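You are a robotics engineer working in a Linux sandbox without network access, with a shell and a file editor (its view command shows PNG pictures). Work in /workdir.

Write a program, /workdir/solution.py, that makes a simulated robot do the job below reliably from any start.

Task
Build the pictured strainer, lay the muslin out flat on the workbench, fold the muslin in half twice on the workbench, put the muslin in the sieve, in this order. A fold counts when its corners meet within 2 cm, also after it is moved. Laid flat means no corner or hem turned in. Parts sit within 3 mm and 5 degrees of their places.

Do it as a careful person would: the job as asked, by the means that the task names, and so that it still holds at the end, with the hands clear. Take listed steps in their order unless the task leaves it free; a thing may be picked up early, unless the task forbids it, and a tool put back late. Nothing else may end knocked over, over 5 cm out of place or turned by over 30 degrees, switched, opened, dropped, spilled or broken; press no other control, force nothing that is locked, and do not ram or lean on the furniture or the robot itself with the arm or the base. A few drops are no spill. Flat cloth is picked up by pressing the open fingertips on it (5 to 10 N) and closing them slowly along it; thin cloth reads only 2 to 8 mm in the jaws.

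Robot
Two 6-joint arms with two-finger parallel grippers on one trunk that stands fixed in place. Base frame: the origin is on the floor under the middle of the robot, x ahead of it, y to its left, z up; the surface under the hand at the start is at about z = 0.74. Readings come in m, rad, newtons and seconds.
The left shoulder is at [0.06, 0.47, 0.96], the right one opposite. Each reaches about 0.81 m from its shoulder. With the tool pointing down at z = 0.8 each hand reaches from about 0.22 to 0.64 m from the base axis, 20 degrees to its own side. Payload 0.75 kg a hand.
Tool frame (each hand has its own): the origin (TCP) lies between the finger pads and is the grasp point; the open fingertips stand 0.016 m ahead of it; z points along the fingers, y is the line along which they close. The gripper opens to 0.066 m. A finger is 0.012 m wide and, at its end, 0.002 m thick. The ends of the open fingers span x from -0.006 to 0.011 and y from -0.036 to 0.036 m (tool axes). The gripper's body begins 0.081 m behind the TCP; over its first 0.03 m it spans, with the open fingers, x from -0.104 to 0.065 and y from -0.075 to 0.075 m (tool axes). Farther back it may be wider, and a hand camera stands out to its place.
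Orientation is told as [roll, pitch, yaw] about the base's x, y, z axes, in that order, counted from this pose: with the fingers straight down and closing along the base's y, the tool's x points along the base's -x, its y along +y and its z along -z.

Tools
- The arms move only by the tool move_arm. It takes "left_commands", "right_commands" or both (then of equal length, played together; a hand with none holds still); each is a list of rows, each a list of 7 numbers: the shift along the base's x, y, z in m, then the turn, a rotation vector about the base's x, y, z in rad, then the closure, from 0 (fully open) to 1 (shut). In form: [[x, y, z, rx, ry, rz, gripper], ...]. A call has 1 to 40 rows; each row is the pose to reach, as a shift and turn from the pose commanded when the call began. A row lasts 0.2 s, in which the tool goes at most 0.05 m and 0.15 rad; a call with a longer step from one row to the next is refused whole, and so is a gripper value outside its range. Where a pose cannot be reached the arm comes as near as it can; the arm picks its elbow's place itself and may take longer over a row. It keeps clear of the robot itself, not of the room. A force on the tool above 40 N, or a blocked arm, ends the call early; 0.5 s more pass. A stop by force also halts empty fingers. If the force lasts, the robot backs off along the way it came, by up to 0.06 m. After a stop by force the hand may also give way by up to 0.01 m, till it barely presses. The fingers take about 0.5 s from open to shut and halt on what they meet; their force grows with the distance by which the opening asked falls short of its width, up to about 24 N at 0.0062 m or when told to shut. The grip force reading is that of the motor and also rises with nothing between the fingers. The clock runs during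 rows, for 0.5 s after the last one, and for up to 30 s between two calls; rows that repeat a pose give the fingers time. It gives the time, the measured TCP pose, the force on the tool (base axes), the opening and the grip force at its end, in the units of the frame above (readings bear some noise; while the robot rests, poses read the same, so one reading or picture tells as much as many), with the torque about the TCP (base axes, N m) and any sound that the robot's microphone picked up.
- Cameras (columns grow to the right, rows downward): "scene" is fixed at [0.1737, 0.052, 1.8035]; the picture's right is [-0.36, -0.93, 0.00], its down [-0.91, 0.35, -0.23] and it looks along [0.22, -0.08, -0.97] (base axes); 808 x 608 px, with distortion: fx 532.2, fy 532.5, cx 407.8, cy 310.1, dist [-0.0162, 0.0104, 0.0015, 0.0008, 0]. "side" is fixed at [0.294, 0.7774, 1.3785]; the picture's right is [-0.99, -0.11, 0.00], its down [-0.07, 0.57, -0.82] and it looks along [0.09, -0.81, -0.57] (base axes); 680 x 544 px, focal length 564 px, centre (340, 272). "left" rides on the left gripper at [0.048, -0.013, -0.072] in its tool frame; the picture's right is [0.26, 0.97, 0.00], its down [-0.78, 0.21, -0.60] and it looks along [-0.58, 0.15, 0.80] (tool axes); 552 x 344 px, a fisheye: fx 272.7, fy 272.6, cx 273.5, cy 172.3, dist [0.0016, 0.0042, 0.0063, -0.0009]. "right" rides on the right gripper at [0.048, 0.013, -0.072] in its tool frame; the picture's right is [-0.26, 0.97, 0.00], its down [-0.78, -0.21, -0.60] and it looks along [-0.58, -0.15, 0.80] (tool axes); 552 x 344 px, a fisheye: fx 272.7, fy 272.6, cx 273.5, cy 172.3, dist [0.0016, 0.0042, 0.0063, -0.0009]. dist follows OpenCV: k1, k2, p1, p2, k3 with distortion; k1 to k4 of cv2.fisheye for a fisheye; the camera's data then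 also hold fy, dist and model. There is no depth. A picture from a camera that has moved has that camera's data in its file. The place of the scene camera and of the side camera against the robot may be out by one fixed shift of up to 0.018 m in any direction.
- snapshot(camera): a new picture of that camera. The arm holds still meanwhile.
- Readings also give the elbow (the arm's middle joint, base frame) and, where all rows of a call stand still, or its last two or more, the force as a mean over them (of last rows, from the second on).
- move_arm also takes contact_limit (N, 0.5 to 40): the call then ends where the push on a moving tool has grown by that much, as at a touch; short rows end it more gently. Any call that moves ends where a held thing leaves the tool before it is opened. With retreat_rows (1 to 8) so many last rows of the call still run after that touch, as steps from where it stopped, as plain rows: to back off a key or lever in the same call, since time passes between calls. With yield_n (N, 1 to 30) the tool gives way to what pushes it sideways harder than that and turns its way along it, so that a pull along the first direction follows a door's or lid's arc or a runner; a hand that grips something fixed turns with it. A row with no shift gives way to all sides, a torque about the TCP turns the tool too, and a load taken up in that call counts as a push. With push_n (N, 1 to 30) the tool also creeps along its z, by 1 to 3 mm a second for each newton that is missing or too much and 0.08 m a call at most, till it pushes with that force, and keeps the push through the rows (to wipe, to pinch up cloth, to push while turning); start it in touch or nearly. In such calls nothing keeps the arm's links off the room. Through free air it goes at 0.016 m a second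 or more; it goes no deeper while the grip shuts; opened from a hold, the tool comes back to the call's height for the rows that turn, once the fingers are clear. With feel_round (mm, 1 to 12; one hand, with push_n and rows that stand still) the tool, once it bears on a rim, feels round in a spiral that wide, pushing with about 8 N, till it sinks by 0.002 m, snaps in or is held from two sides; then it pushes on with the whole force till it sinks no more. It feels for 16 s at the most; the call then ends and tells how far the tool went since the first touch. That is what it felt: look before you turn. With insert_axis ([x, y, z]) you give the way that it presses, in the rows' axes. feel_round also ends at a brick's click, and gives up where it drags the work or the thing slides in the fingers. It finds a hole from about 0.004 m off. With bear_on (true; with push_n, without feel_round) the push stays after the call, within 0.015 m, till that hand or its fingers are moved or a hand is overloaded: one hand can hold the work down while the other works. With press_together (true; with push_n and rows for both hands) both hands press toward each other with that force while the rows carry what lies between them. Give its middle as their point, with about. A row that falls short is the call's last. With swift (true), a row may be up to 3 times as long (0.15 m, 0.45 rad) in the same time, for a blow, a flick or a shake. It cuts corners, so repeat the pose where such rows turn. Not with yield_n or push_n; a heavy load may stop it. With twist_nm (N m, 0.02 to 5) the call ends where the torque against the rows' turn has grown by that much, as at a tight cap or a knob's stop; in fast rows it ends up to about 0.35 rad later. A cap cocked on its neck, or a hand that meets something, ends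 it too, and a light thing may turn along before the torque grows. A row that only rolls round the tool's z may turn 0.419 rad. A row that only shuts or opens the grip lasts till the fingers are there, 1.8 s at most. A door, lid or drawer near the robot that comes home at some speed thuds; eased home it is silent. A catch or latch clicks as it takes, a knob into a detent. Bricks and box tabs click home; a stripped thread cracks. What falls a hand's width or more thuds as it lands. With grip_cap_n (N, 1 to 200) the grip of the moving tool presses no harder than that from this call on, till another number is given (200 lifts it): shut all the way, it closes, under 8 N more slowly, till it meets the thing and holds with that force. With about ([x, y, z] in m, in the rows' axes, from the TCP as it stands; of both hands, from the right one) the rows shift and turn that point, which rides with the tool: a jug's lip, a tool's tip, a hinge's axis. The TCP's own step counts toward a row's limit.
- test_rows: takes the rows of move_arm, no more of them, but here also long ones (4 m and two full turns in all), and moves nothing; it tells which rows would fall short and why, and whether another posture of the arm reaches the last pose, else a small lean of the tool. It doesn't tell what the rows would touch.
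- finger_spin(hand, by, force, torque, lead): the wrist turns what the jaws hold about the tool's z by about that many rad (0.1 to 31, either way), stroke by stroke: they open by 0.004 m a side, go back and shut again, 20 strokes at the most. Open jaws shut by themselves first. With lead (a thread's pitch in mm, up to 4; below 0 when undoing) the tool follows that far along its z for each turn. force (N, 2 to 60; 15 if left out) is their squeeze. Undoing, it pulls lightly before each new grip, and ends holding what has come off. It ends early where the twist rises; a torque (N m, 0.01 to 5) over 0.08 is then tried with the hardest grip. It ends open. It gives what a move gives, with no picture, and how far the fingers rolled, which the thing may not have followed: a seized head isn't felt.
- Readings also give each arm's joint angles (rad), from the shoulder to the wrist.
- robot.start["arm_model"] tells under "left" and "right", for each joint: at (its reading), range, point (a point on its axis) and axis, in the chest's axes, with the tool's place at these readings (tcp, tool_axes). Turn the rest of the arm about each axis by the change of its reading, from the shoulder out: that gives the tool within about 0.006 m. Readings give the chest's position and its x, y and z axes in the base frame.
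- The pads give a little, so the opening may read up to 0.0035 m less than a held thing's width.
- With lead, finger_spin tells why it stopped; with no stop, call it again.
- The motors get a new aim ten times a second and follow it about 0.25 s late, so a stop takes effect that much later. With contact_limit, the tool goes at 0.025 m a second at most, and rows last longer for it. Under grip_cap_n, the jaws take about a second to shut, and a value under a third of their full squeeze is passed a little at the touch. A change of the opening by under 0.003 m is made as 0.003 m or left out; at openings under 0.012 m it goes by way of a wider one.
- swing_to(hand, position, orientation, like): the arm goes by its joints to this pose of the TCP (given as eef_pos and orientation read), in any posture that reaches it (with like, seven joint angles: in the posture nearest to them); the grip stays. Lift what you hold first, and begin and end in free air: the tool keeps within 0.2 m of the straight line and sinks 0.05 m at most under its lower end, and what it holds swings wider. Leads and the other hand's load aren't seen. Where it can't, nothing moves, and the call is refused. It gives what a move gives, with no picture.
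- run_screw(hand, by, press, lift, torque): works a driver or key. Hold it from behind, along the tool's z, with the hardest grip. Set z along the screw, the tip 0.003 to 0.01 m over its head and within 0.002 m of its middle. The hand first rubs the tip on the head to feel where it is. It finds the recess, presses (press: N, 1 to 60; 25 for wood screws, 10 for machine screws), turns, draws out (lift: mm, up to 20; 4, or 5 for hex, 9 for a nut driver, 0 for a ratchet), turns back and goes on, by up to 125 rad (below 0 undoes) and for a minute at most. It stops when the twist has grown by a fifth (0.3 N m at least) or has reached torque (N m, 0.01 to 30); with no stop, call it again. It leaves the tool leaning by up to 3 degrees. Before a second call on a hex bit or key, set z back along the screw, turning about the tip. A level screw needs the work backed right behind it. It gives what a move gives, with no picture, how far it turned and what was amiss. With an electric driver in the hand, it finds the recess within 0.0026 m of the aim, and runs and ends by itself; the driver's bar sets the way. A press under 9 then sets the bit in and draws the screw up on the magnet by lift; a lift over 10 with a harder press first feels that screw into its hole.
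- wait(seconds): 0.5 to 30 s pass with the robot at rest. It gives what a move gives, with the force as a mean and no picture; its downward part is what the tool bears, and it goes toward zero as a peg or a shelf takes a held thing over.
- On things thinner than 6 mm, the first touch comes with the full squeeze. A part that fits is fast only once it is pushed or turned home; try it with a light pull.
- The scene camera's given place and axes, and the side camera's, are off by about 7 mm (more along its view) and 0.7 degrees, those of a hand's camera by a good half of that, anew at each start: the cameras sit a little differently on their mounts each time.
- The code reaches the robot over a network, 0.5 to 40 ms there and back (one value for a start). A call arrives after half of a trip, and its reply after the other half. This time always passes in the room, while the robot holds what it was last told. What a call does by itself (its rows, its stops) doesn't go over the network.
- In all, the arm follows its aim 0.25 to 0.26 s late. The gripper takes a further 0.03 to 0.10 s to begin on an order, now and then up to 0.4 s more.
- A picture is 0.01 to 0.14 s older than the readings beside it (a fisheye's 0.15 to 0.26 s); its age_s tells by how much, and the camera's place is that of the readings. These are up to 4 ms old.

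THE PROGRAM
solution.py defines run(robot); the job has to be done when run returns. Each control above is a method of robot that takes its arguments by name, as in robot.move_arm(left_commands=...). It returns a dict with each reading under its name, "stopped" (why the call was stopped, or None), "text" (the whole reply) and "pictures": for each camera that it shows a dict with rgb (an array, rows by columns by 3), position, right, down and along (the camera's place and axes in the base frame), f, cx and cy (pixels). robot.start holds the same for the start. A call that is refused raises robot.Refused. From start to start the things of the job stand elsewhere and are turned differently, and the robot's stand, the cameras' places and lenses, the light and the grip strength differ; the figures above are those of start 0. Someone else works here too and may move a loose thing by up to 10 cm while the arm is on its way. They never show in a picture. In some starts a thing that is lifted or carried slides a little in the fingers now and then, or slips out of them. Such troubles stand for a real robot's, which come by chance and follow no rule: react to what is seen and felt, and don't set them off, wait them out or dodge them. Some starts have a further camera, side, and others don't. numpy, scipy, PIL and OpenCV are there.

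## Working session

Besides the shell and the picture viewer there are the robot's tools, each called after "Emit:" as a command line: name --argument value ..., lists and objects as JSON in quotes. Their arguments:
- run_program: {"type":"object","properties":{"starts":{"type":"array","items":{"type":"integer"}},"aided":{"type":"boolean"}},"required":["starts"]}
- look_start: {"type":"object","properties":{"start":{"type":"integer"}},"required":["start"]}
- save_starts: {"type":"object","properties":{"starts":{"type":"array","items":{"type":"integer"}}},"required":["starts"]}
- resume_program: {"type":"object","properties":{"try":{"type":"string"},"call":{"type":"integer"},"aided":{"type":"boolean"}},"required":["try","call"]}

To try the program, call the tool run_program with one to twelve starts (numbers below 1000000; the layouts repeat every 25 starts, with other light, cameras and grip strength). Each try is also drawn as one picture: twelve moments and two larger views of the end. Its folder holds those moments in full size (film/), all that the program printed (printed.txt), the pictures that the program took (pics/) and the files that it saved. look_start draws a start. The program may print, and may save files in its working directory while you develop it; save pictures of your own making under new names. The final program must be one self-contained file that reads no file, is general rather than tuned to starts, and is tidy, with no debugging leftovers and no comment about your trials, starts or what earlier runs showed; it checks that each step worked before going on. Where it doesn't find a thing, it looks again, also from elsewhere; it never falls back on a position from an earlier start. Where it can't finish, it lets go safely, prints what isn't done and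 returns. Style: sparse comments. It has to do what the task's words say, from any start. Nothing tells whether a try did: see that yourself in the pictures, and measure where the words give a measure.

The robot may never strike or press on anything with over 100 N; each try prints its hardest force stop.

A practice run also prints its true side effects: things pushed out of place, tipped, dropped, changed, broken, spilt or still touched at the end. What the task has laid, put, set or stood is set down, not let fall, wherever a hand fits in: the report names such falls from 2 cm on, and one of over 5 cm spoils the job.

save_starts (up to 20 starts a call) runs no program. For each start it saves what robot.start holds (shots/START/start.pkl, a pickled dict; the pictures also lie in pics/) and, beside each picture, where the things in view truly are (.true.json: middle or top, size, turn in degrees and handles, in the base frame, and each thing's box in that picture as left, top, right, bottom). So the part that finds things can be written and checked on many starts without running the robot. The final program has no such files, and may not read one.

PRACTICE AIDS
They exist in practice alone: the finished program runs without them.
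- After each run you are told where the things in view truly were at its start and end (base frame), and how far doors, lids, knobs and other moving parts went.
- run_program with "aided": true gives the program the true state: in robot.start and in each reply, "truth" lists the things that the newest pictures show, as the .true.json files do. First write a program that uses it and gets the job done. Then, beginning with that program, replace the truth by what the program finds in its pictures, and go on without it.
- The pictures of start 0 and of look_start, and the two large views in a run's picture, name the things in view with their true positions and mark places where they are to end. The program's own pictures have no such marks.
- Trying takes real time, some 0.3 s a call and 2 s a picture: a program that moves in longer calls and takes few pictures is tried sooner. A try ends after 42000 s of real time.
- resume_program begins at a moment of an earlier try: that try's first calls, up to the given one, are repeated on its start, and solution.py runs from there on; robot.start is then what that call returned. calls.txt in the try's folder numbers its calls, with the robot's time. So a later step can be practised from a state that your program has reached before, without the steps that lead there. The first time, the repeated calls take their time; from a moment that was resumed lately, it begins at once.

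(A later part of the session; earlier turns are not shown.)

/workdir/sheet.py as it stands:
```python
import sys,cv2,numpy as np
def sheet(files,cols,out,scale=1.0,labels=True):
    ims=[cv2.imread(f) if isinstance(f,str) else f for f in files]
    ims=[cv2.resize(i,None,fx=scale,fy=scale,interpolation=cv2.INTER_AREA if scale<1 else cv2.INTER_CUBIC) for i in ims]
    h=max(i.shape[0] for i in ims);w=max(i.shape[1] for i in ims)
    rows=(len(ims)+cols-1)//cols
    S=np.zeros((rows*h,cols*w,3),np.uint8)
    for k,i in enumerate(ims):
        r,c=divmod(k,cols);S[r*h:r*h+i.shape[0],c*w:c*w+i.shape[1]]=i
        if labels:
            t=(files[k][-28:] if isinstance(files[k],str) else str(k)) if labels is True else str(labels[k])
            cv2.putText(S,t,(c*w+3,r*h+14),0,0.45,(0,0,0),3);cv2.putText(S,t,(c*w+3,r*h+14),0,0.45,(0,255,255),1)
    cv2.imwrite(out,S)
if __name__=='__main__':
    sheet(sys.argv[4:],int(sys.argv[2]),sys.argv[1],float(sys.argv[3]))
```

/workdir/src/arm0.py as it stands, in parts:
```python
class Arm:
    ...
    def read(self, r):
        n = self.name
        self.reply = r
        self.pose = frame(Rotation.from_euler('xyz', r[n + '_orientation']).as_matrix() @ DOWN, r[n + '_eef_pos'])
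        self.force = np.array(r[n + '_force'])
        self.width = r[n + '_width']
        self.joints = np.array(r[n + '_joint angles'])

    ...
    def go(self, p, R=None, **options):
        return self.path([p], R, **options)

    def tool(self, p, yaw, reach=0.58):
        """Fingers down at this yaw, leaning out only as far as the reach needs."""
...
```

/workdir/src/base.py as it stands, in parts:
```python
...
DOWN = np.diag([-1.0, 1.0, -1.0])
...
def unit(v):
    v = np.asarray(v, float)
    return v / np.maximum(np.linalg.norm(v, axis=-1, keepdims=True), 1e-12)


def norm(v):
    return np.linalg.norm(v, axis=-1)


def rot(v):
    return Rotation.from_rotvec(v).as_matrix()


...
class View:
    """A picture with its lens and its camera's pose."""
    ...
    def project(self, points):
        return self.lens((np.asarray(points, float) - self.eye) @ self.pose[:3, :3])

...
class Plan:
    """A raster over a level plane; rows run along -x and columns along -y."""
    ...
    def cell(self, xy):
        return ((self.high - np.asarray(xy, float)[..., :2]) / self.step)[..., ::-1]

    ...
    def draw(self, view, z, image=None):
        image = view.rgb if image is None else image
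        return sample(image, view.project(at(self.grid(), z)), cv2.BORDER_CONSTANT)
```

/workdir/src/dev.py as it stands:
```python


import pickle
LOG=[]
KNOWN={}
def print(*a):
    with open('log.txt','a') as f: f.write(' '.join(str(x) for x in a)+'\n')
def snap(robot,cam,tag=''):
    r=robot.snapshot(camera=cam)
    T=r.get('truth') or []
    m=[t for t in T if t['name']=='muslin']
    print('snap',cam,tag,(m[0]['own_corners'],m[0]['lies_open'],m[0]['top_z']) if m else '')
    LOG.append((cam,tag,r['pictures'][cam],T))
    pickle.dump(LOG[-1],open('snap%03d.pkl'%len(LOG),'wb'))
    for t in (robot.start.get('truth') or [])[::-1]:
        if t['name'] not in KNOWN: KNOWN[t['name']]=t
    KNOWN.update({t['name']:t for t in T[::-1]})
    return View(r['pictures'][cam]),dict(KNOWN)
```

Emit:
run_program --starts '[0,3,4,7]' --aided true

```text
start 0: the program ran to its end; ended at 50 s after 29 calls; force stops 0; side effects: none; picture: runs/005_start0/film.png
truly, at the start (base frame, m): bamboo leg middle [0.314, 0.178, 0.81], turned 91.0 degrees; bamboo leg middle [0.315, 0.118, 0.81], turned 91.0 degrees; bamboo leg middle [0.317, 0.058, 0.81], turned 91.0 degrees; bamboo leg middle [0.318, -0.002, 0.81], turned 91.0 degrees; sieve middle [0.529, 0.282, 0.772], turned -100.0 degrees; muslin middle [0.435, -0.242, 0.758], its own corners [[0.53, -0.269, 0.742], [0.497, -0.192, 0.741], [0.368, -0.155, 0.742], [0.414, -0.341, 0.741]], 26% lying open; workbench top [0.593, -0.23, 0.74], turned 91.0 degrees; sieve top [0.529, 0.282, 0.772], turned 80.0 degrees; parts board middle [0.44, 0.151, 0.75], turned -89.0 degrees; drip stand middle [0.478, 0.032, 0.771], turned -89.0 degrees; basket middle [0.384, -0.605, 0.765], turned -89.0 degrees
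truly, at the end (base frame, m): bamboo leg middle [0.314, 0.178, 0.81], turned 91.0 degrees; bamboo leg middle [0.315, 0.118, 0.81], turned 91.0 degrees; bamboo leg middle [0.317, 0.058, 0.81], turned 91.0 degrees; bamboo leg middle [0.318, -0.002, 0.81], turned 91.0 degrees; sieve middle [0.529, 0.282, 0.772], turned -100.0 degrees; muslin middle [0.538, -0.303, 0.751], its own corners [[0.652, -0.402, 0.74], [0.535, -0.272, 0.741], [0.393, -0.222, 0.746], [0.485, -0.334, 0.741]], 34% lying open; workbench top [0.593, -0.23, 0.74], turned 91.0 degrees; sieve top [0.529, 0.282, 0.772], turned 80.0 degrees; basket middle [0.384, -0.605, 0.765], turned -89.0 degrees; folded yellow t-shirt middle [0.437, 0.602, 0.769], turned -87.0 degrees; folded yellow t-shirt middle [0.454, 0.608, 0.749], turned -90.0 degrees

start 3: the program ran to its end; ended at 43 s after 29 calls; force stops 0; side effects: none; picture: runs/005_start3/film.png
truly, at the start (base frame, m): bamboo leg middle [0.389, 0.159, 0.81], turned 90.0 degrees; bamboo leg middle [0.389, 0.099, 0.81], turned 90.0 degrees; bamboo leg middle [0.39, 0.039, 0.81], turned 90.0 degrees; bamboo leg middle [0.39, -0.021, 0.81], turned 90.0 degrees; sieve middle [0.617, 0.281, 0.772], turned -86.0 degrees; muslin middle [0.439, -0.291, 0.76], its own corners [[0.523, -0.286, 0.746], [0.464, -0.236, 0.741], [0.362, -0.235, 0.741], [0.435, -0.39, 0.741]], 22% lying open; workbench top [0.66, -0.255, 0.74], turned 90.0 degrees; sieve top [0.617, 0.281, 0.772], turned 94.0 degrees; parts board middle [0.514, 0.13, 0.75], turned -90.0 degrees; drip stand middle [0.55, 0.01, 0.771], turned -90.0 degrees; basket middle [0.442, -0.626, 0.765], turned -90.0 degrees
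truly, at the end (base frame, m): bamboo leg middle [0.389, 0.159, 0.81], turned 90.0 degrees; bamboo leg middle [0.389, 0.099, 0.81], turned 90.0 degrees; bamboo leg middle [0.39, 0.039, 0.81], turned 90.0 degrees; bamboo leg middle [0.39, -0.021, 0.81], turned 90.0 degrees; sieve middle [0.617, 0.281, 0.772], turned -86.0 degrees; muslin middle [0.492, -0.27, 0.749], its own corners [[0.507, -0.415, 0.741], [0.568, -0.3, 0.741], [0.468, -0.26, 0.741], [0.347, -0.219, 0.764]], 54% lying open; workbench top [0.66, -0.255, 0.74], turned 90.0 degrees; sieve top [0.617, 0.281, 0.772], turned 94.0 degrees; basket middle [0.442, -0.626, 0.765], turned -90.0 degrees

start 4: the program ran to its end; ended at 49 s after 29 calls; force stops 0; side effects: none; picture: runs/005_start4/film.png
truly, at the start (base frame, m): bamboo leg middle [0.324, 0.265, 0.81], turned 93.0 degrees; bamboo leg middle [0.327, 0.205, 0.81], turned 93.0 degrees; bamboo leg middle [0.33, 0.145, 0.81], turned 93.0 degrees; bamboo leg middle [0.333, 0.086, 0.81], turned 93.0 degrees; sieve middle [0.48, 0.363, 0.772], turned -87.0 degrees; muslin middle [0.525, -0.177, 0.761], its own corners [[0.617, -0.199, 0.753], [0.577, -0.119, 0.74], [0.462, -0.1, 0.741], [0.528, -0.247, 0.741]], 23% lying open; workbench top [0.613, -0.136, 0.74], turned 93.0 degrees; sieve top [0.48, 0.363, 0.772], turned 93.0 degrees; drip stand middle [0.491, 0.123, 0.771], turned -87.0 degrees; parts board middle [0.451, 0.241, 0.75], turned -87.0 degrees; leaflet middle [0.779, 0.214, 0.873], turned -76.0 degrees
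truly, at the end (base frame, m): bamboo leg middle [0.324, 0.265, 0.81], turned 93.0 degrees; bamboo leg middle [0.327, 0.205, 0.81], turned 93.0 degrees; bamboo leg middle [0.33, 0.145, 0.81], turned 93.0 degrees; bamboo leg middle [0.333, 0.086, 0.81], turned 93.0 degrees; sieve middle [0.48, 0.363, 0.772], turned -87.0 degrees; muslin middle [0.489, -0.185, 0.75], its own corners [[0.607, -0.228, 0.747], [0.563, -0.186, 0.756], [0.334, -0.093, 0.769], [0.498, -0.262, 0.742]], 35% lying open; workbench top [0.613, -0.136, 0.74], turned 93.0 degrees; sieve top [0.48, 0.363, 0.772], turned 93.0 degrees; basket middle [0.412, -0.516, 0.765], turned -87.0 degrees; folded yellow t-shirt middle [0.437, 0.692, 0.769], turned -86.0 degrees

start 7: the program ran to its end; ended at 51 s after 29 calls; force stops 0; side effects: none; picture: runs/005_start7/film.png
truly, at the start (base frame, m): bamboo leg middle [0.333, 0.177, 0.81], turned 92.0 degrees; bamboo leg middle [0.335, 0.117, 0.81], turned 92.0 degrees; bamboo leg middle [0.338, 0.057, 0.81], turned 92.0 degrees; bamboo leg middle [0.341, -0.003, 0.81], turned 92.0 degrees; sieve middle [0.527, 0.3, 0.772], turned -179.0 degrees; muslin middle [0.421, -0.257, 0.759], its own corners [[0.503, -0.301, 0.753], [0.475, -0.23, 0.741], [0.354, -0.194, 0.743], [0.378, -0.354, 0.741]], 24% lying open; workbench top [0.62, -0.226, 0.74], turned 92.0 degrees; sieve top [0.527, 0.3, 0.772], turned 1.0 degrees; parts board middle [0.459, 0.152, 0.75], turned -88.0 degrees; drip stand middle [0.499, 0.034, 0.771], turned -88.0 degrees; basket middle [0.417, -0.605, 0.765], turned -88.0 degrees; steel platter middle [0.592, -0.598, 0.752], turned -88.0 degrees
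truly, at the end (base frame, m): bamboo leg middle [0.333, 0.177, 0.81], turned 92.0 degrees; bamboo leg middle [0.335, 0.117, 0.81], turned 92.0 degrees; bamboo leg middle [0.338, 0.057, 0.81], turned 92.0 degrees; bamboo leg middle [0.341, -0.003, 0.81], turned 92.0 degrees; sieve middle [0.527, 0.3, 0.772], turned -179.0 degrees; muslin middle [0.575, -0.337, 0.748], its own corners [[0.484, -0.426, 0.741], [0.688, -0.425, 0.741], [0.479, -0.388, 0.741], [0.492, -0.23, 0.741]], 42% lying open; workbench top [0.62, -0.226, 0.74], turned 92.0 degrees; sieve top [0.527, 0.3, 0.772], turned 1.0 degrees; basket middle [0.417, -0.605, 0.765], turned -88.0 degrees; folded yellow t-shirt middle [0.448, 0.603, 0.769], turned -86.0 degrees; folded yellow t-shirt middle [0.465, 0.609, 0.749], turned -89.0 degrees
```

```bash
cd /workdir; ls runs; cat runs/005_start0/log.txt | cut -c1-220
```

```text
003_start0
004_start0
004_start3
004_start4
004_start7
005_start0
005_start3
005_start4
005_start7
left 13 {} aim [0.2  0.55 1.1 ] at [0.1991 0.5495 1.1074] [-0.014, -0.007, 0.0] F [-2.9 -2.7 -7.2] w 0.0659 3.3 None 5.2
right 9 {} aim [ 0.25 -0.55  1.1 ] at [ 0.2519 -0.5482  1.0981] [0.019, 0.016, 0.0] F [ 1.4 -0.6 -6.7] w 0.0659 5.6 None 2.4
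snap scene start ([[0.53, -0.269, 0.742], [0.497, -0.192, 0.741], [0.368, -0.155, 0.742], [0.414, -0.341, 0.741]], 0.26, 0.791)
right 12 {} aim [ 0.3814 -0.1724  0.836 ] at [ 0.3788 -0.1787  0.8375] [0.014, 0.003, 0.649] F [-7.1 -6.7  2.5] w 0.04 8.5 None 3.3
right 4 {} aim [ 0.384  -0.1662  0.76  ] at [ 0.3838 -0.1688  0.7655] [0.012, -0.007, 0.656] F [ 0.3 -0.1  4. ] w 0.04 9.8 None 2.4
right 5 {'push_n': 7} aim [ 0.384  -0.1662  0.76  ] at [ 0.3848 -0.1676  0.7575] [0.014, -0.016, 0.649] F [-7.2 -7.4 15.4] w 0.04 11.3 None 6.6
right 7 {'push_n': 7} aim [ 0.3848 -0.1676  0.7575] at [ 0.3852 -0.1668  0.7573] [0.01, -0.021, 0.653] F [-1.6 -2.  11. ] w 0.0 18.8 None 31.7
snap right pinched ([[0.53, -0.268, 0.741], [0.497, -0.192, 0.741], [0.356, -0.148, 0.743], [0.424, -0.332, 0.741]], 0.28, 0.788)
right 13 {} aim [ 0.5848 -0.3562  1.22  ] at [ 0.5823 -0.3543  1.2088] [-0.239, -0.67, 0.587] F [-14.6  -2.9 -10.7] w 0.0 21.9 None 5.9
snap scene hang ([[0.53, -0.268, 0.741], [0.497, -0.192, 0.741], [0.35, -0.153, 0.746], [0.424, -0.332, 0.741]], 0.29, 0.79)
snap side hang ([[0.53, -0.268, 0.741], [0.497, -0.192, 0.741], [0.35, -0.153, 0.746], [0.424, -0.332, 0.741]], 0.29, 0.79)
snap right hang ([[0.53, -0.268, 0.741], [0.497, -0.192, 0.741], [0.35, -0.153, 0.746], [0.424, -0.332, 0.741]], 0.29, 0.79)
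right 16 {} aim [ 0.3119 -0.1909  0.78  ] at [ 0.3126 -0.1923  0.778 ] [0.0, 0.011, 0.504] F [2.3 1.  4. ] w 0.0 25.7 None 5.1
right 1 {} aim [ 0.3119 -0.1909  0.78  ] at [ 0.3119 -0.1918  0.7777] [0.0, 0.009, 0.504] F [ 1.   0.2 -1.1] w 0.0464 27.2 None 2.7
right 11 {} aim [ 0.25 -0.55  1.1 ] at [ 0.2473 -0.5461  1.092 ] [0.007, 0.014, 0.009] F [-5.6  2.4 -6. ] w 0.0464 29.9 None 3.9
snap scene laid ([[0.53, -0.268, 0.741], [0.497, -0.192, 0.741], [0.35, -0.153, 0.746], [0.424, -0.332, 0.741]], 0.29, 0.79)
right 12 {} aim [ 0.5089 -0.2618  0.836 ] at [ 0.5039 -0.2659  0.8285] [0.016, 0.016, 1.277] F [-12.   -5.8  -0.5] w 0.0396 32.8 None 4.0
right 4 {} aim [ 0.5139 -0.2576  0.76  ] at [ 0.5103 -0.2604  0.7575] [0.014, 0.016, 1.283] F [-11.1  -6.3  10.3] w 0.0392 34.1 None 3.3
right 5 {'push_n': 7} aim [ 0.5139 -0.2576  0.76  ] at [ 0.5113 -0.2599  0.7574] [0.01, 0.013, 1.283] F [-10.9  -5.7  11.6] w 0.0392 35.6 None 7.4
right 7 {'push_n': 7} aim [ 0.5113 -0.2599  0.7574] at [ 0.5134 -0.2575  0.757 ] [-0.002, 0.004, 1.286] F [ 3.7  0.8 11.2] w 0.0022 38.3 None 13.6
snap right pinched ([[0.523, -0.263, 0.74], [0.501, -0.189, 0.741], [0.351, -0.156, 0.746], [0.427, -0.331, 0.741]], 0.3, 0.789)
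right 12 {} aim [ 0.3626 -0.2301  1.22  ] at [ 0.37   -0.2266  1.2003] [0.028, -0.108, 0.504] F [-0.1  0.  -5.9] w 0.0022 41.2 None 16.2
snap scene hang ([[0.38, -0.225, 1.171], [0.378, -0.257, 0.965], [0.322, -0.16, 0.862], [0.328, -0.247, 0.989]], 0.13, 1.204)
snap side hang ([[0.38, -0.225, 1.171], [0.373, -0.258, 0.966], [0.32, -0.16, 0.863], [0.326, -0.244, 0.989]], 0.12, 1.205)
snap right hang ([[0.38, -0.225, 1.171], [0.37, -0.258, 0.967], [0.32, -0.161, 0.863], [0.325, -0.242, 0.989]], 0.13, 1.205)
right 15 {} aim [ 0.6457 -0.4051  0.78  ] at [ 0.6402 -0.403   0.7704] [-0.009, -0.029, 0.497] F [-22.2  -1.8   1.9] w 0.0022 44.9 None 16.8
right 1 {} aim [ 0.6457 -0.4051  0.78  ] at [ 0.6406 -0.4025  0.7704] [-0.007, -0.029, 0.497] F [0.7 0.  0.3] w 0.0464 46.6 None 6.4
right 12 {} aim [ 0.25 -0.55  1.1 ] at [ 0.254  -0.5495  1.0932] [0.011, 0.012, 0.002] F [ 8.5 -1.8  4.4] w 0.0464 49.6 None 6.9
snap scene laid ([[0.652, -0.402, 0.74], [0.535, -0.272, 0.741], [0.393, -0.222, 0.746], [0.485, -0.334, 0.741]], 0.34, 0.782)
```

```bash
cd /workdir; cat > show.py <<'E'
import sys,pickle,glob,cv2,numpy as np
exec(open('/workdir/src/base.py').read())
from sheet import sheet
def load(f):
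    return pickle.load(open(f,'rb'))
def muslin(T):
    m=[t for t in T if t['name']=='muslin']
    return m[0] if m else None
def crop(f,size=320,half=0.26,mark=True):
    cam,tag,pic,T=load(f);v=View(pic);m=muslin(T)
    img=v.rgb[...,::-1].copy()
    if cam in('left','right'):
        s=size/img.shape[0];out=cv2.resize(img,None,fx=s,fy=s)[:, int(116*s):int(116*s)+size].copy()
        P=(v.project(np.array(m['own_corners']))*s-[int(116*s),0]) if m else []
    elif m and m['top_z']<0.86:
        c=np.array(m['centre'][:2]);pl=Plan(c-half,c+half,2*half/size);out=pl.draw(v,0.745,img);P=pl.cell(np.array(m['own_corners']))
    elif m:
        c=np.array(m['centre']);u=v.project(c);r=half*v.f[0]/norm(c-v.eye);s=size/(2*r)
        M=np.array([[s,0,size/2-s*u[0]],[0,s,size/2-s*u[1]]]);out=cv2.warpAffine(img,M,(size,size),flags=cv2.INTER_CUBIC);P=v.project(np.array(m['own_corners']))*s+M[:,2]
    else: out=cv2.resize(img,(size,size));P=[]
    if mark:
        for k,p in enumerate(P): cv2.circle(out,tuple(int(x) for x in np.clip(p,-999,2000)),3,[(0,0,255),(0,160,0),(255,0,0),(255,0,255)][k],1)
    return out,f"{f.split('/')[-2][4:]} {f[-7:-4]} {cam} {tag}"
if __name__=='__main__':
    cols=int(sys.argv[1]);size=int(sys.argv[2]);tags=sys.argv[3].split(',');ims=[];lab=[]
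    for d in sys.argv[4:]:
        for f in sorted(glob.glob(d+'/snap*.pkl')):
            cam,tag,_,_=load(f)
            if tags==['all'] or any(t in cam+':'+tag for t in tags):
                a,b=crop(f,size);ims.append(a);lab.append(b)
    sheet(ims,cols,'/workdir/v/a.png',1.0,lab)
E
python3 show.py 8 240 pinched,side:hang,right:hang,laid runs/005_start{0,3,4,7}
```

```text
(no output)
```

View /workdir/v/a.png

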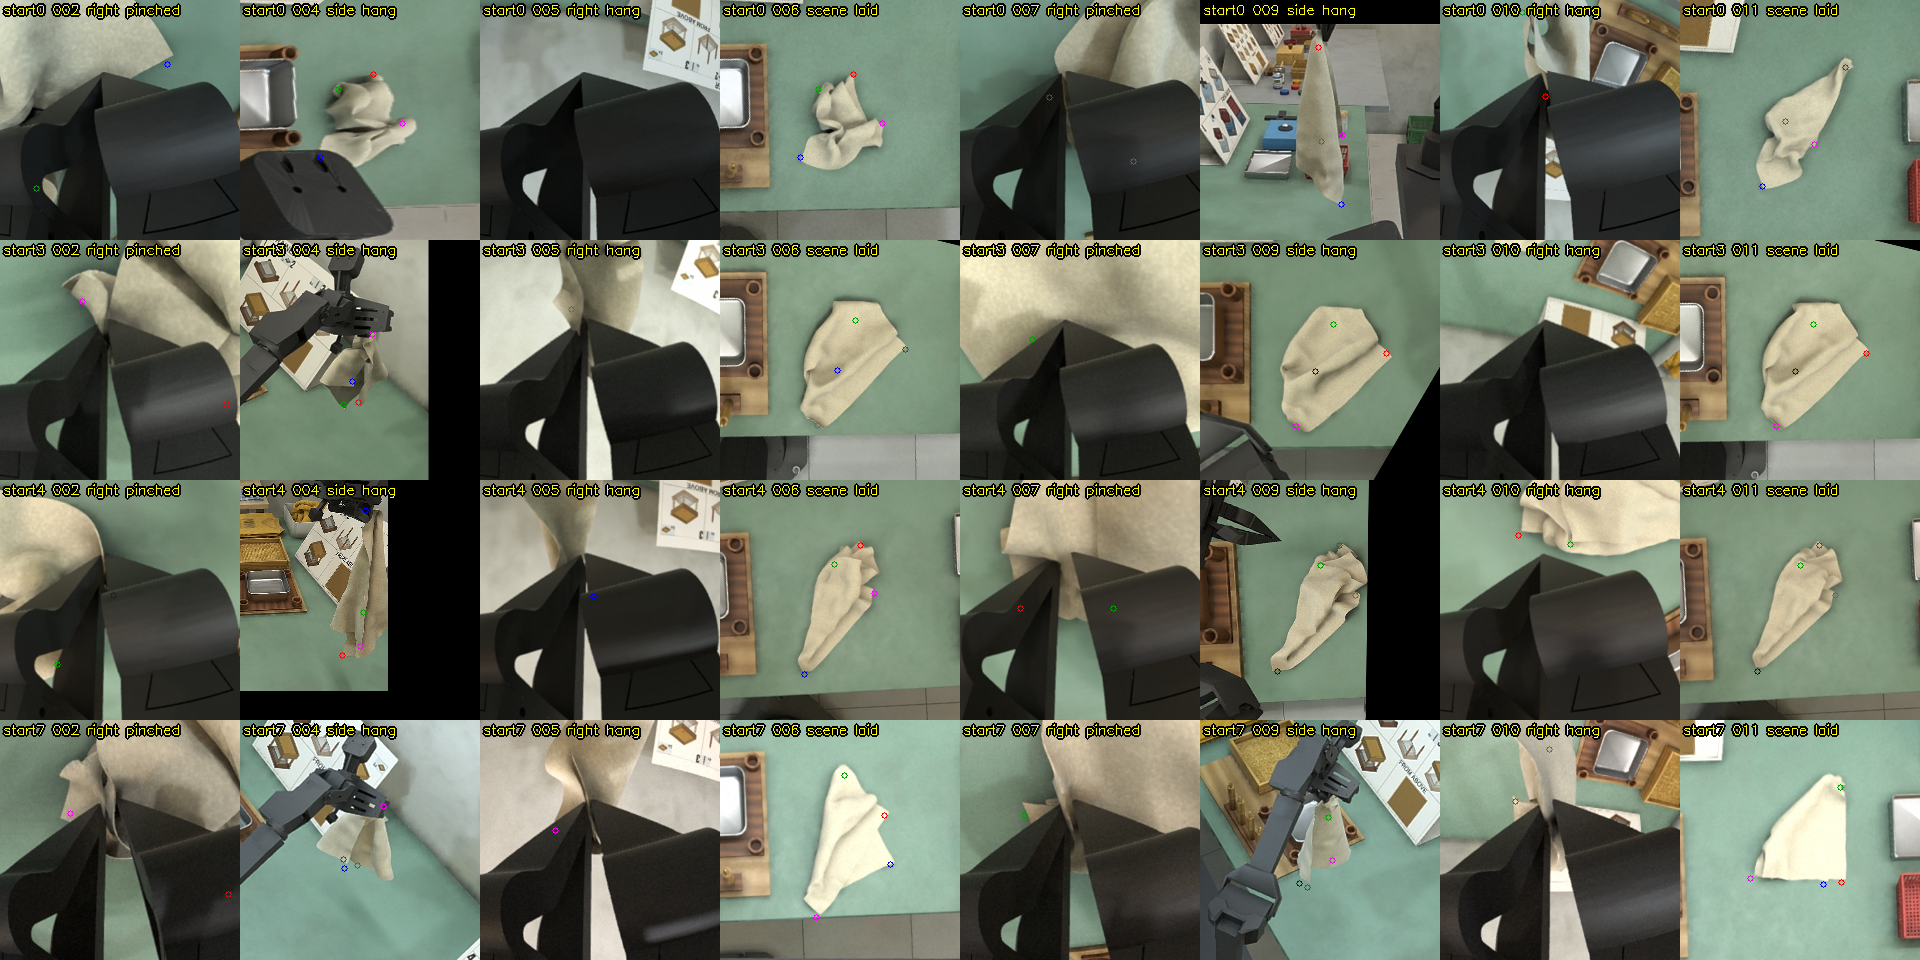

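```bash
cd /workdir
cat > src/exp2.py <<'E'

def run(robot):
    L,R=Arm(robot,'left'),Arm(robot,'right')
    L.go([0.2,0.55,1.1],DOWN)
    R.go([0.25,-0.55,1.1],DOWN)
    v,T=snap(robot,'scene','start')
    b=np.array(T['drip stand']['centre'])
    rng=np.random.default_rng(1)
    out=[]
    for arm,home in ((L,[0.2,0.55,1.1]),(R,[0.25,-0.55,1.1])):
        s=1 if arm is L else -1
        for k in range(16):
            for _ in range(1000):
                p=b+[rng.uniform(-0.22,-0.04),s*rng.uniform(-0.08,0.22),rng.uniform(0.16,0.3)]
                yaw=rng.uniform(-1.3,0.3)*s
                Rm=rot(rng.normal(0,0.15,3)*[1,1,0])@arm.tool(p,yaw)
                if norm(p-0.2*Rm[:,2]-arm.shoulder)>0.585: continue
                d=unit(b-p+0.07*Rm[:,2]-0.048*Rm[:,0])@Rm
                if d@unit([-0.35,0.1*s,0.93])>0.9: break
            arm.go(p,Rm,hold=1,step=0.045)
            snap(robot,arm.name,'cal')
            out.append((arm.name,len(LOG),arm.pose.copy(),arm.aim.copy(),arm.joints.copy(),arm.force.copy(),np.array(arm.reply[arm.name+'_wrist_torque'])))
        arm.go(home,DOWN)
    pickle.dump((out,robot.start),open('cal.pkl','wb'))
E
cat src/base.py src/arm0.py src/dev.py src/exp2.py > solution.py
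python3 - <<'E'
import cv2
from sheet import sheet
R='/workdir/runs/003_start0/pics/'
a=cv2.imread(R+'007_left.png')[0:250,30:310]; b=cv2.imread(R+'014_left.png')[0:170,0:310]
sheet([cv2.resize(a,None,fx=3,fy=3,interpolation=cv2.INTER_CUBIC),cv2.resize(b,None,fx=3,fy=3,interpolation=cv2.INTER_CUBIC)],2,'/workdir/v/a.png',1.0,False)
E
```

```text
(no output)
```

Emit:
run_program --starts '[0,10,12]' --aided true

```text
start 0: the program ran to its end; ended at 72 s after 69 calls; force stops 0; side effects: none; picture: runs/006_start0/film.png
truly, at the start (base frame, m): bamboo leg middle [0.314, 0.178, 0.81], turned 91.0 degrees; bamboo leg middle [0.315, 0.118, 0.81], turned 91.0 degrees; bamboo leg middle [0.317, 0.058, 0.81], turned 91.0 degrees; bamboo leg middle [0.318, -0.002, 0.81], turned 91.0 degrees; sieve middle [0.529, 0.282, 0.772], turned -100.0 degrees; muslin middle [0.435, -0.242, 0.758], its own corners [[0.53, -0.269, 0.742], [0.497, -0.192, 0.741], [0.368, -0.155, 0.742], [0.414, -0.341, 0.741]], 26% lying open; workbench top [0.593, -0.23, 0.74], turned 91.0 degrees; sieve top [0.529, 0.282, 0.772], turned 80.0 degrees; parts board middle [0.44, 0.151, 0.75], turned -89.0 degrees; drip stand middle [0.478, 0.032, 0.771], turned -89.0 degrees; basket middle [0.384, -0.605, 0.765], turned -89.0 degrees
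truly, at the end (base frame, m): bamboo leg middle [0.314, 0.178, 0.81], turned 91.0 degrees; bamboo leg middle [0.315, 0.118, 0.81], turned 91.0 degrees; bamboo leg middle [0.317, 0.058, 0.81], turned 91.0 degrees; bamboo leg middle [0.318, -0.002, 0.81], turned 91.0 degrees; sieve middle [0.529, 0.282, 0.772], turned -100.0 degrees; muslin middle [0.435, -0.242, 0.758], its own corners [[0.53, -0.269, 0.742], [0.497, -0.192, 0.741], [0.368, -0.155, 0.742], [0.414, -0.341, 0.741]], 26% lying open; workbench top [0.593, -0.23, 0.74], turned 91.0 degrees; sieve top [0.529, 0.282, 0.772], turned 80.0 degrees; basket middle [0.384, -0.605, 0.765], turned -89.0 degrees; folded yellow t-shirt middle [0.437, 0.602, 0.769], turned -87.0 degrees; folded yellow t-shirt middle [0.454, 0.608, 0.749], turned -90.0 degrees

start 10: the program ran to its end; ended at 68 s after 69 calls; force stops 0; side effects: none; picture: runs/006_start10/film.png
truly, at the start (base frame, m): bamboo leg middle [0.309, 0.25, 0.81], turned 92.0 degrees; bamboo leg middle [0.311, 0.19, 0.81], turned 92.0 degrees; bamboo leg middle [0.313, 0.13, 0.81], turned 92.0 degrees; bamboo leg middle [0.315, 0.07, 0.81], turned 92.0 degrees; sieve middle [0.451, 0.341, 0.772], turned -172.0 degrees; muslin middle [0.469, -0.16, 0.757], its own corners [[0.566, -0.152, 0.741], [0.506, -0.091, 0.741], [0.41, -0.083, 0.742], [0.453, -0.269, 0.743]], 27% lying open; workbench top [0.593, -0.155, 0.74], turned 92.0 degrees; sieve top [0.451, 0.341, 0.772], turned 8.0 degrees; drip stand middle [0.474, 0.106, 0.771], turned -88.0 degrees; parts board middle [0.435, 0.224, 0.75], turned -88.0 degrees
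truly, at the end (base frame, m): bamboo leg middle [0.309, 0.25, 0.81], turned 92.0 degrees; bamboo leg middle [0.311, 0.19, 0.81], turned 92.0 degrees; bamboo leg middle [0.313, 0.13, 0.81], turned 92.0 degrees; bamboo leg middle [0.315, 0.07, 0.81], turned 92.0 degrees; sieve middle [0.451, 0.341, 0.772], turned -172.0 degrees; muslin middle [0.469, -0.16, 0.757], its own corners [[0.566, -0.152, 0.741], [0.506, -0.091, 0.741], [0.41, -0.083, 0.742], [0.453, -0.269, 0.743]], 27% lying open; workbench top [0.593, -0.155, 0.74], turned 92.0 degrees; sieve top [0.451, 0.341, 0.772], turned 8.0 degrees; basket middle [0.387, -0.533, 0.765], turned -88.0 degrees; folded yellow t-shirt middle [0.427, 0.675, 0.769], turned -87.0 degrees; folded yellow t-shirt middle [0.444, 0.681, 0.749], turned -89.0 degrees

start 12: the program ran to its end; ended at 71 s after 69 calls; force stops 0; side effects: none; picture: runs/006_start12/film.png
truly, at the start (base frame, m): bamboo leg middle [0.353, 0.161, 0.81], turned 86.0 degrees; bamboo leg middle [0.348, 0.101, 0.81], turned 86.0 degrees; bamboo leg middle [0.344, 0.041, 0.81], turned 86.0 degrees; bamboo leg middle [0.339, -0.018, 0.81], turned 86.0 degrees; sieve middle [0.515, 0.276, 0.772], turned -7.0 degrees; muslin middle [0.388, -0.271, 0.76], its own corners [[0.469, -0.305, 0.743], [0.452, -0.231, 0.741], [0.343, -0.184, 0.741], [0.37, -0.362, 0.741]], 23% lying open; workbench top [0.589, -0.273, 0.74], turned 86.0 degrees; sieve top [0.515, 0.276, 0.772], turned 173.0 degrees; drip stand middle [0.501, -0.001, 0.771], turned -94.0 degrees; parts board middle [0.475, 0.122, 0.75], turned -94.0 degrees; leaflet middle [0.751, -0.092, 0.873], turned -93.0 degrees
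truly, at the end (base frame, m): bamboo leg middle [0.353, 0.161, 0.81], turned 86.0 degrees; bamboo leg middle [0.348, 0.101, 0.81], turned 86.0 degrees; bamboo leg middle [0.344, 0.041, 0.81], turned 86.0 degrees; bamboo leg middle [0.339, -0.018, 0.81], turned 86.0 degrees; sieve middle [0.515, 0.276, 0.772], turned -7.0 degrees; muslin middle [0.388, -0.271, 0.76], its own corners [[0.469, -0.305, 0.743], [0.452, -0.231, 0.741], [0.343, -0.184, 0.741], [0.37, -0.362, 0.741]], 23% lying open; workbench top [0.589, -0.273, 0.74], turned 86.0 degrees; sieve top [0.515, 0.276, 0.772], turned 173.0 degrees; basket middle [0.342, -0.625, 0.765], turned -94.0 degrees; steel platter middle [0.517, -0.639, 0.752], turned -94.0 degrees
```

View /workdir/v/a.png

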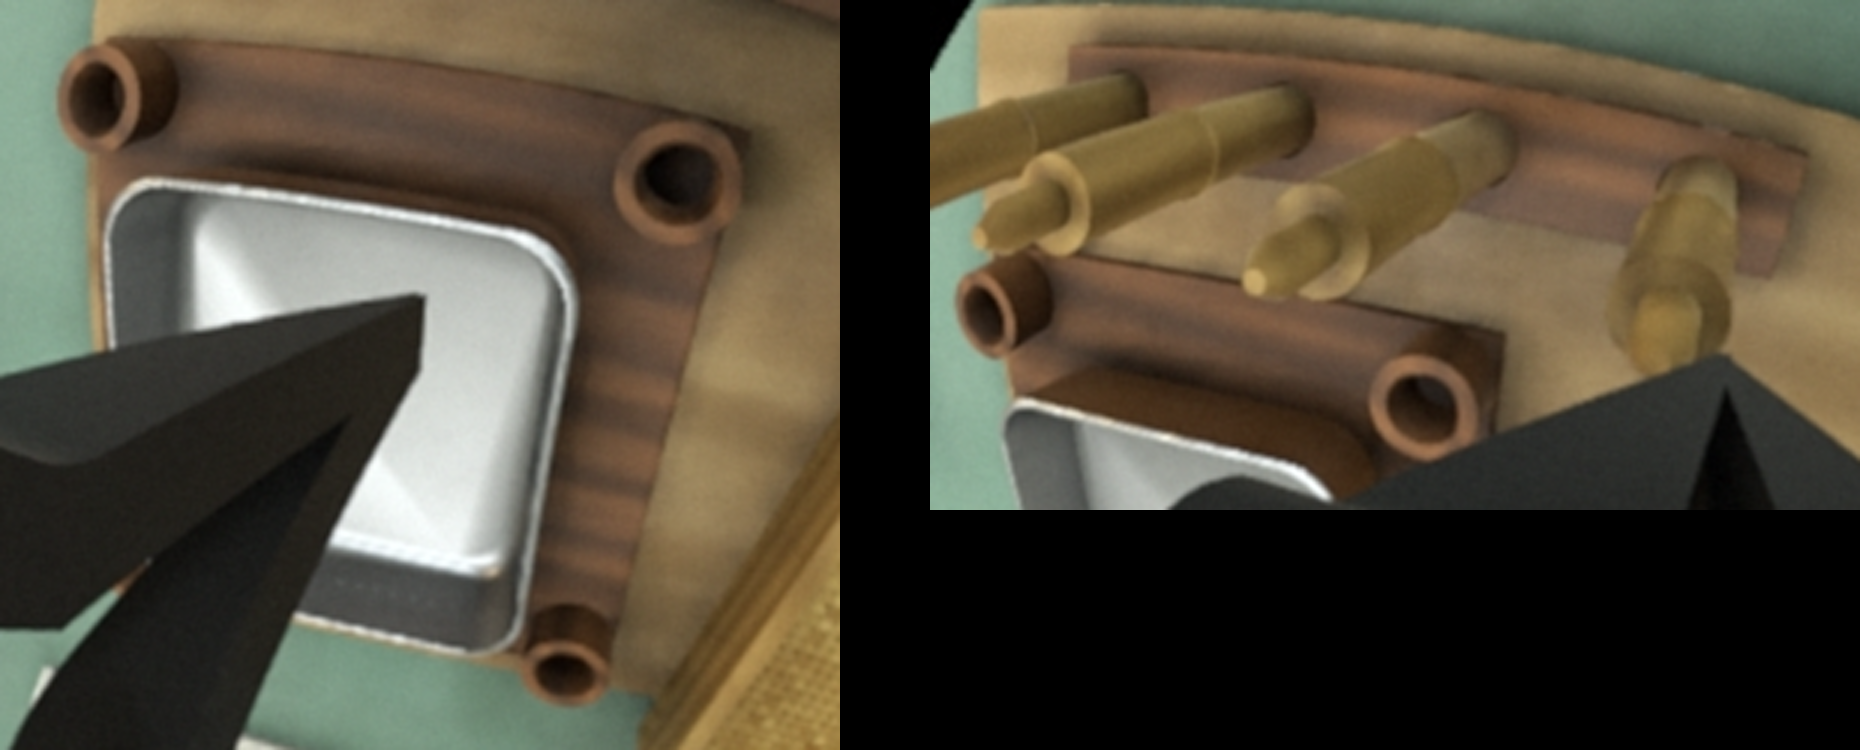

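```bash
cd /workdir; cat > t1.py <<'E'
from show import *
ims=[]
for d,z in (('006_start0',0.778),('005_start3',0.778),('005_start3',0.754)):
    cam,tag,pic,T=load(f'runs/{d}/snap001.pkl');v=View(pic)
    s=int(d.split('start')[1]);import json
    T={t['name']:t for t in json.load(open(f'shots/{s}/pics/000_scene.true.json'))['things']}
    c=np.array(T['drip stand']['centre'][:2]);pl=Plan(c-0.15,c+0.15,0.0005)
    im=pl.draw(v,z)[...,::-1].copy()
    for k in range(0,600,100): im[k,::6]=(255,255,0);im[::6,k]=(255,255,0)
    ims.append(im)
sheet(ims,3,'v/a.png',1.0,False)
E
python3 t1.py
```

```text
(no output)
```

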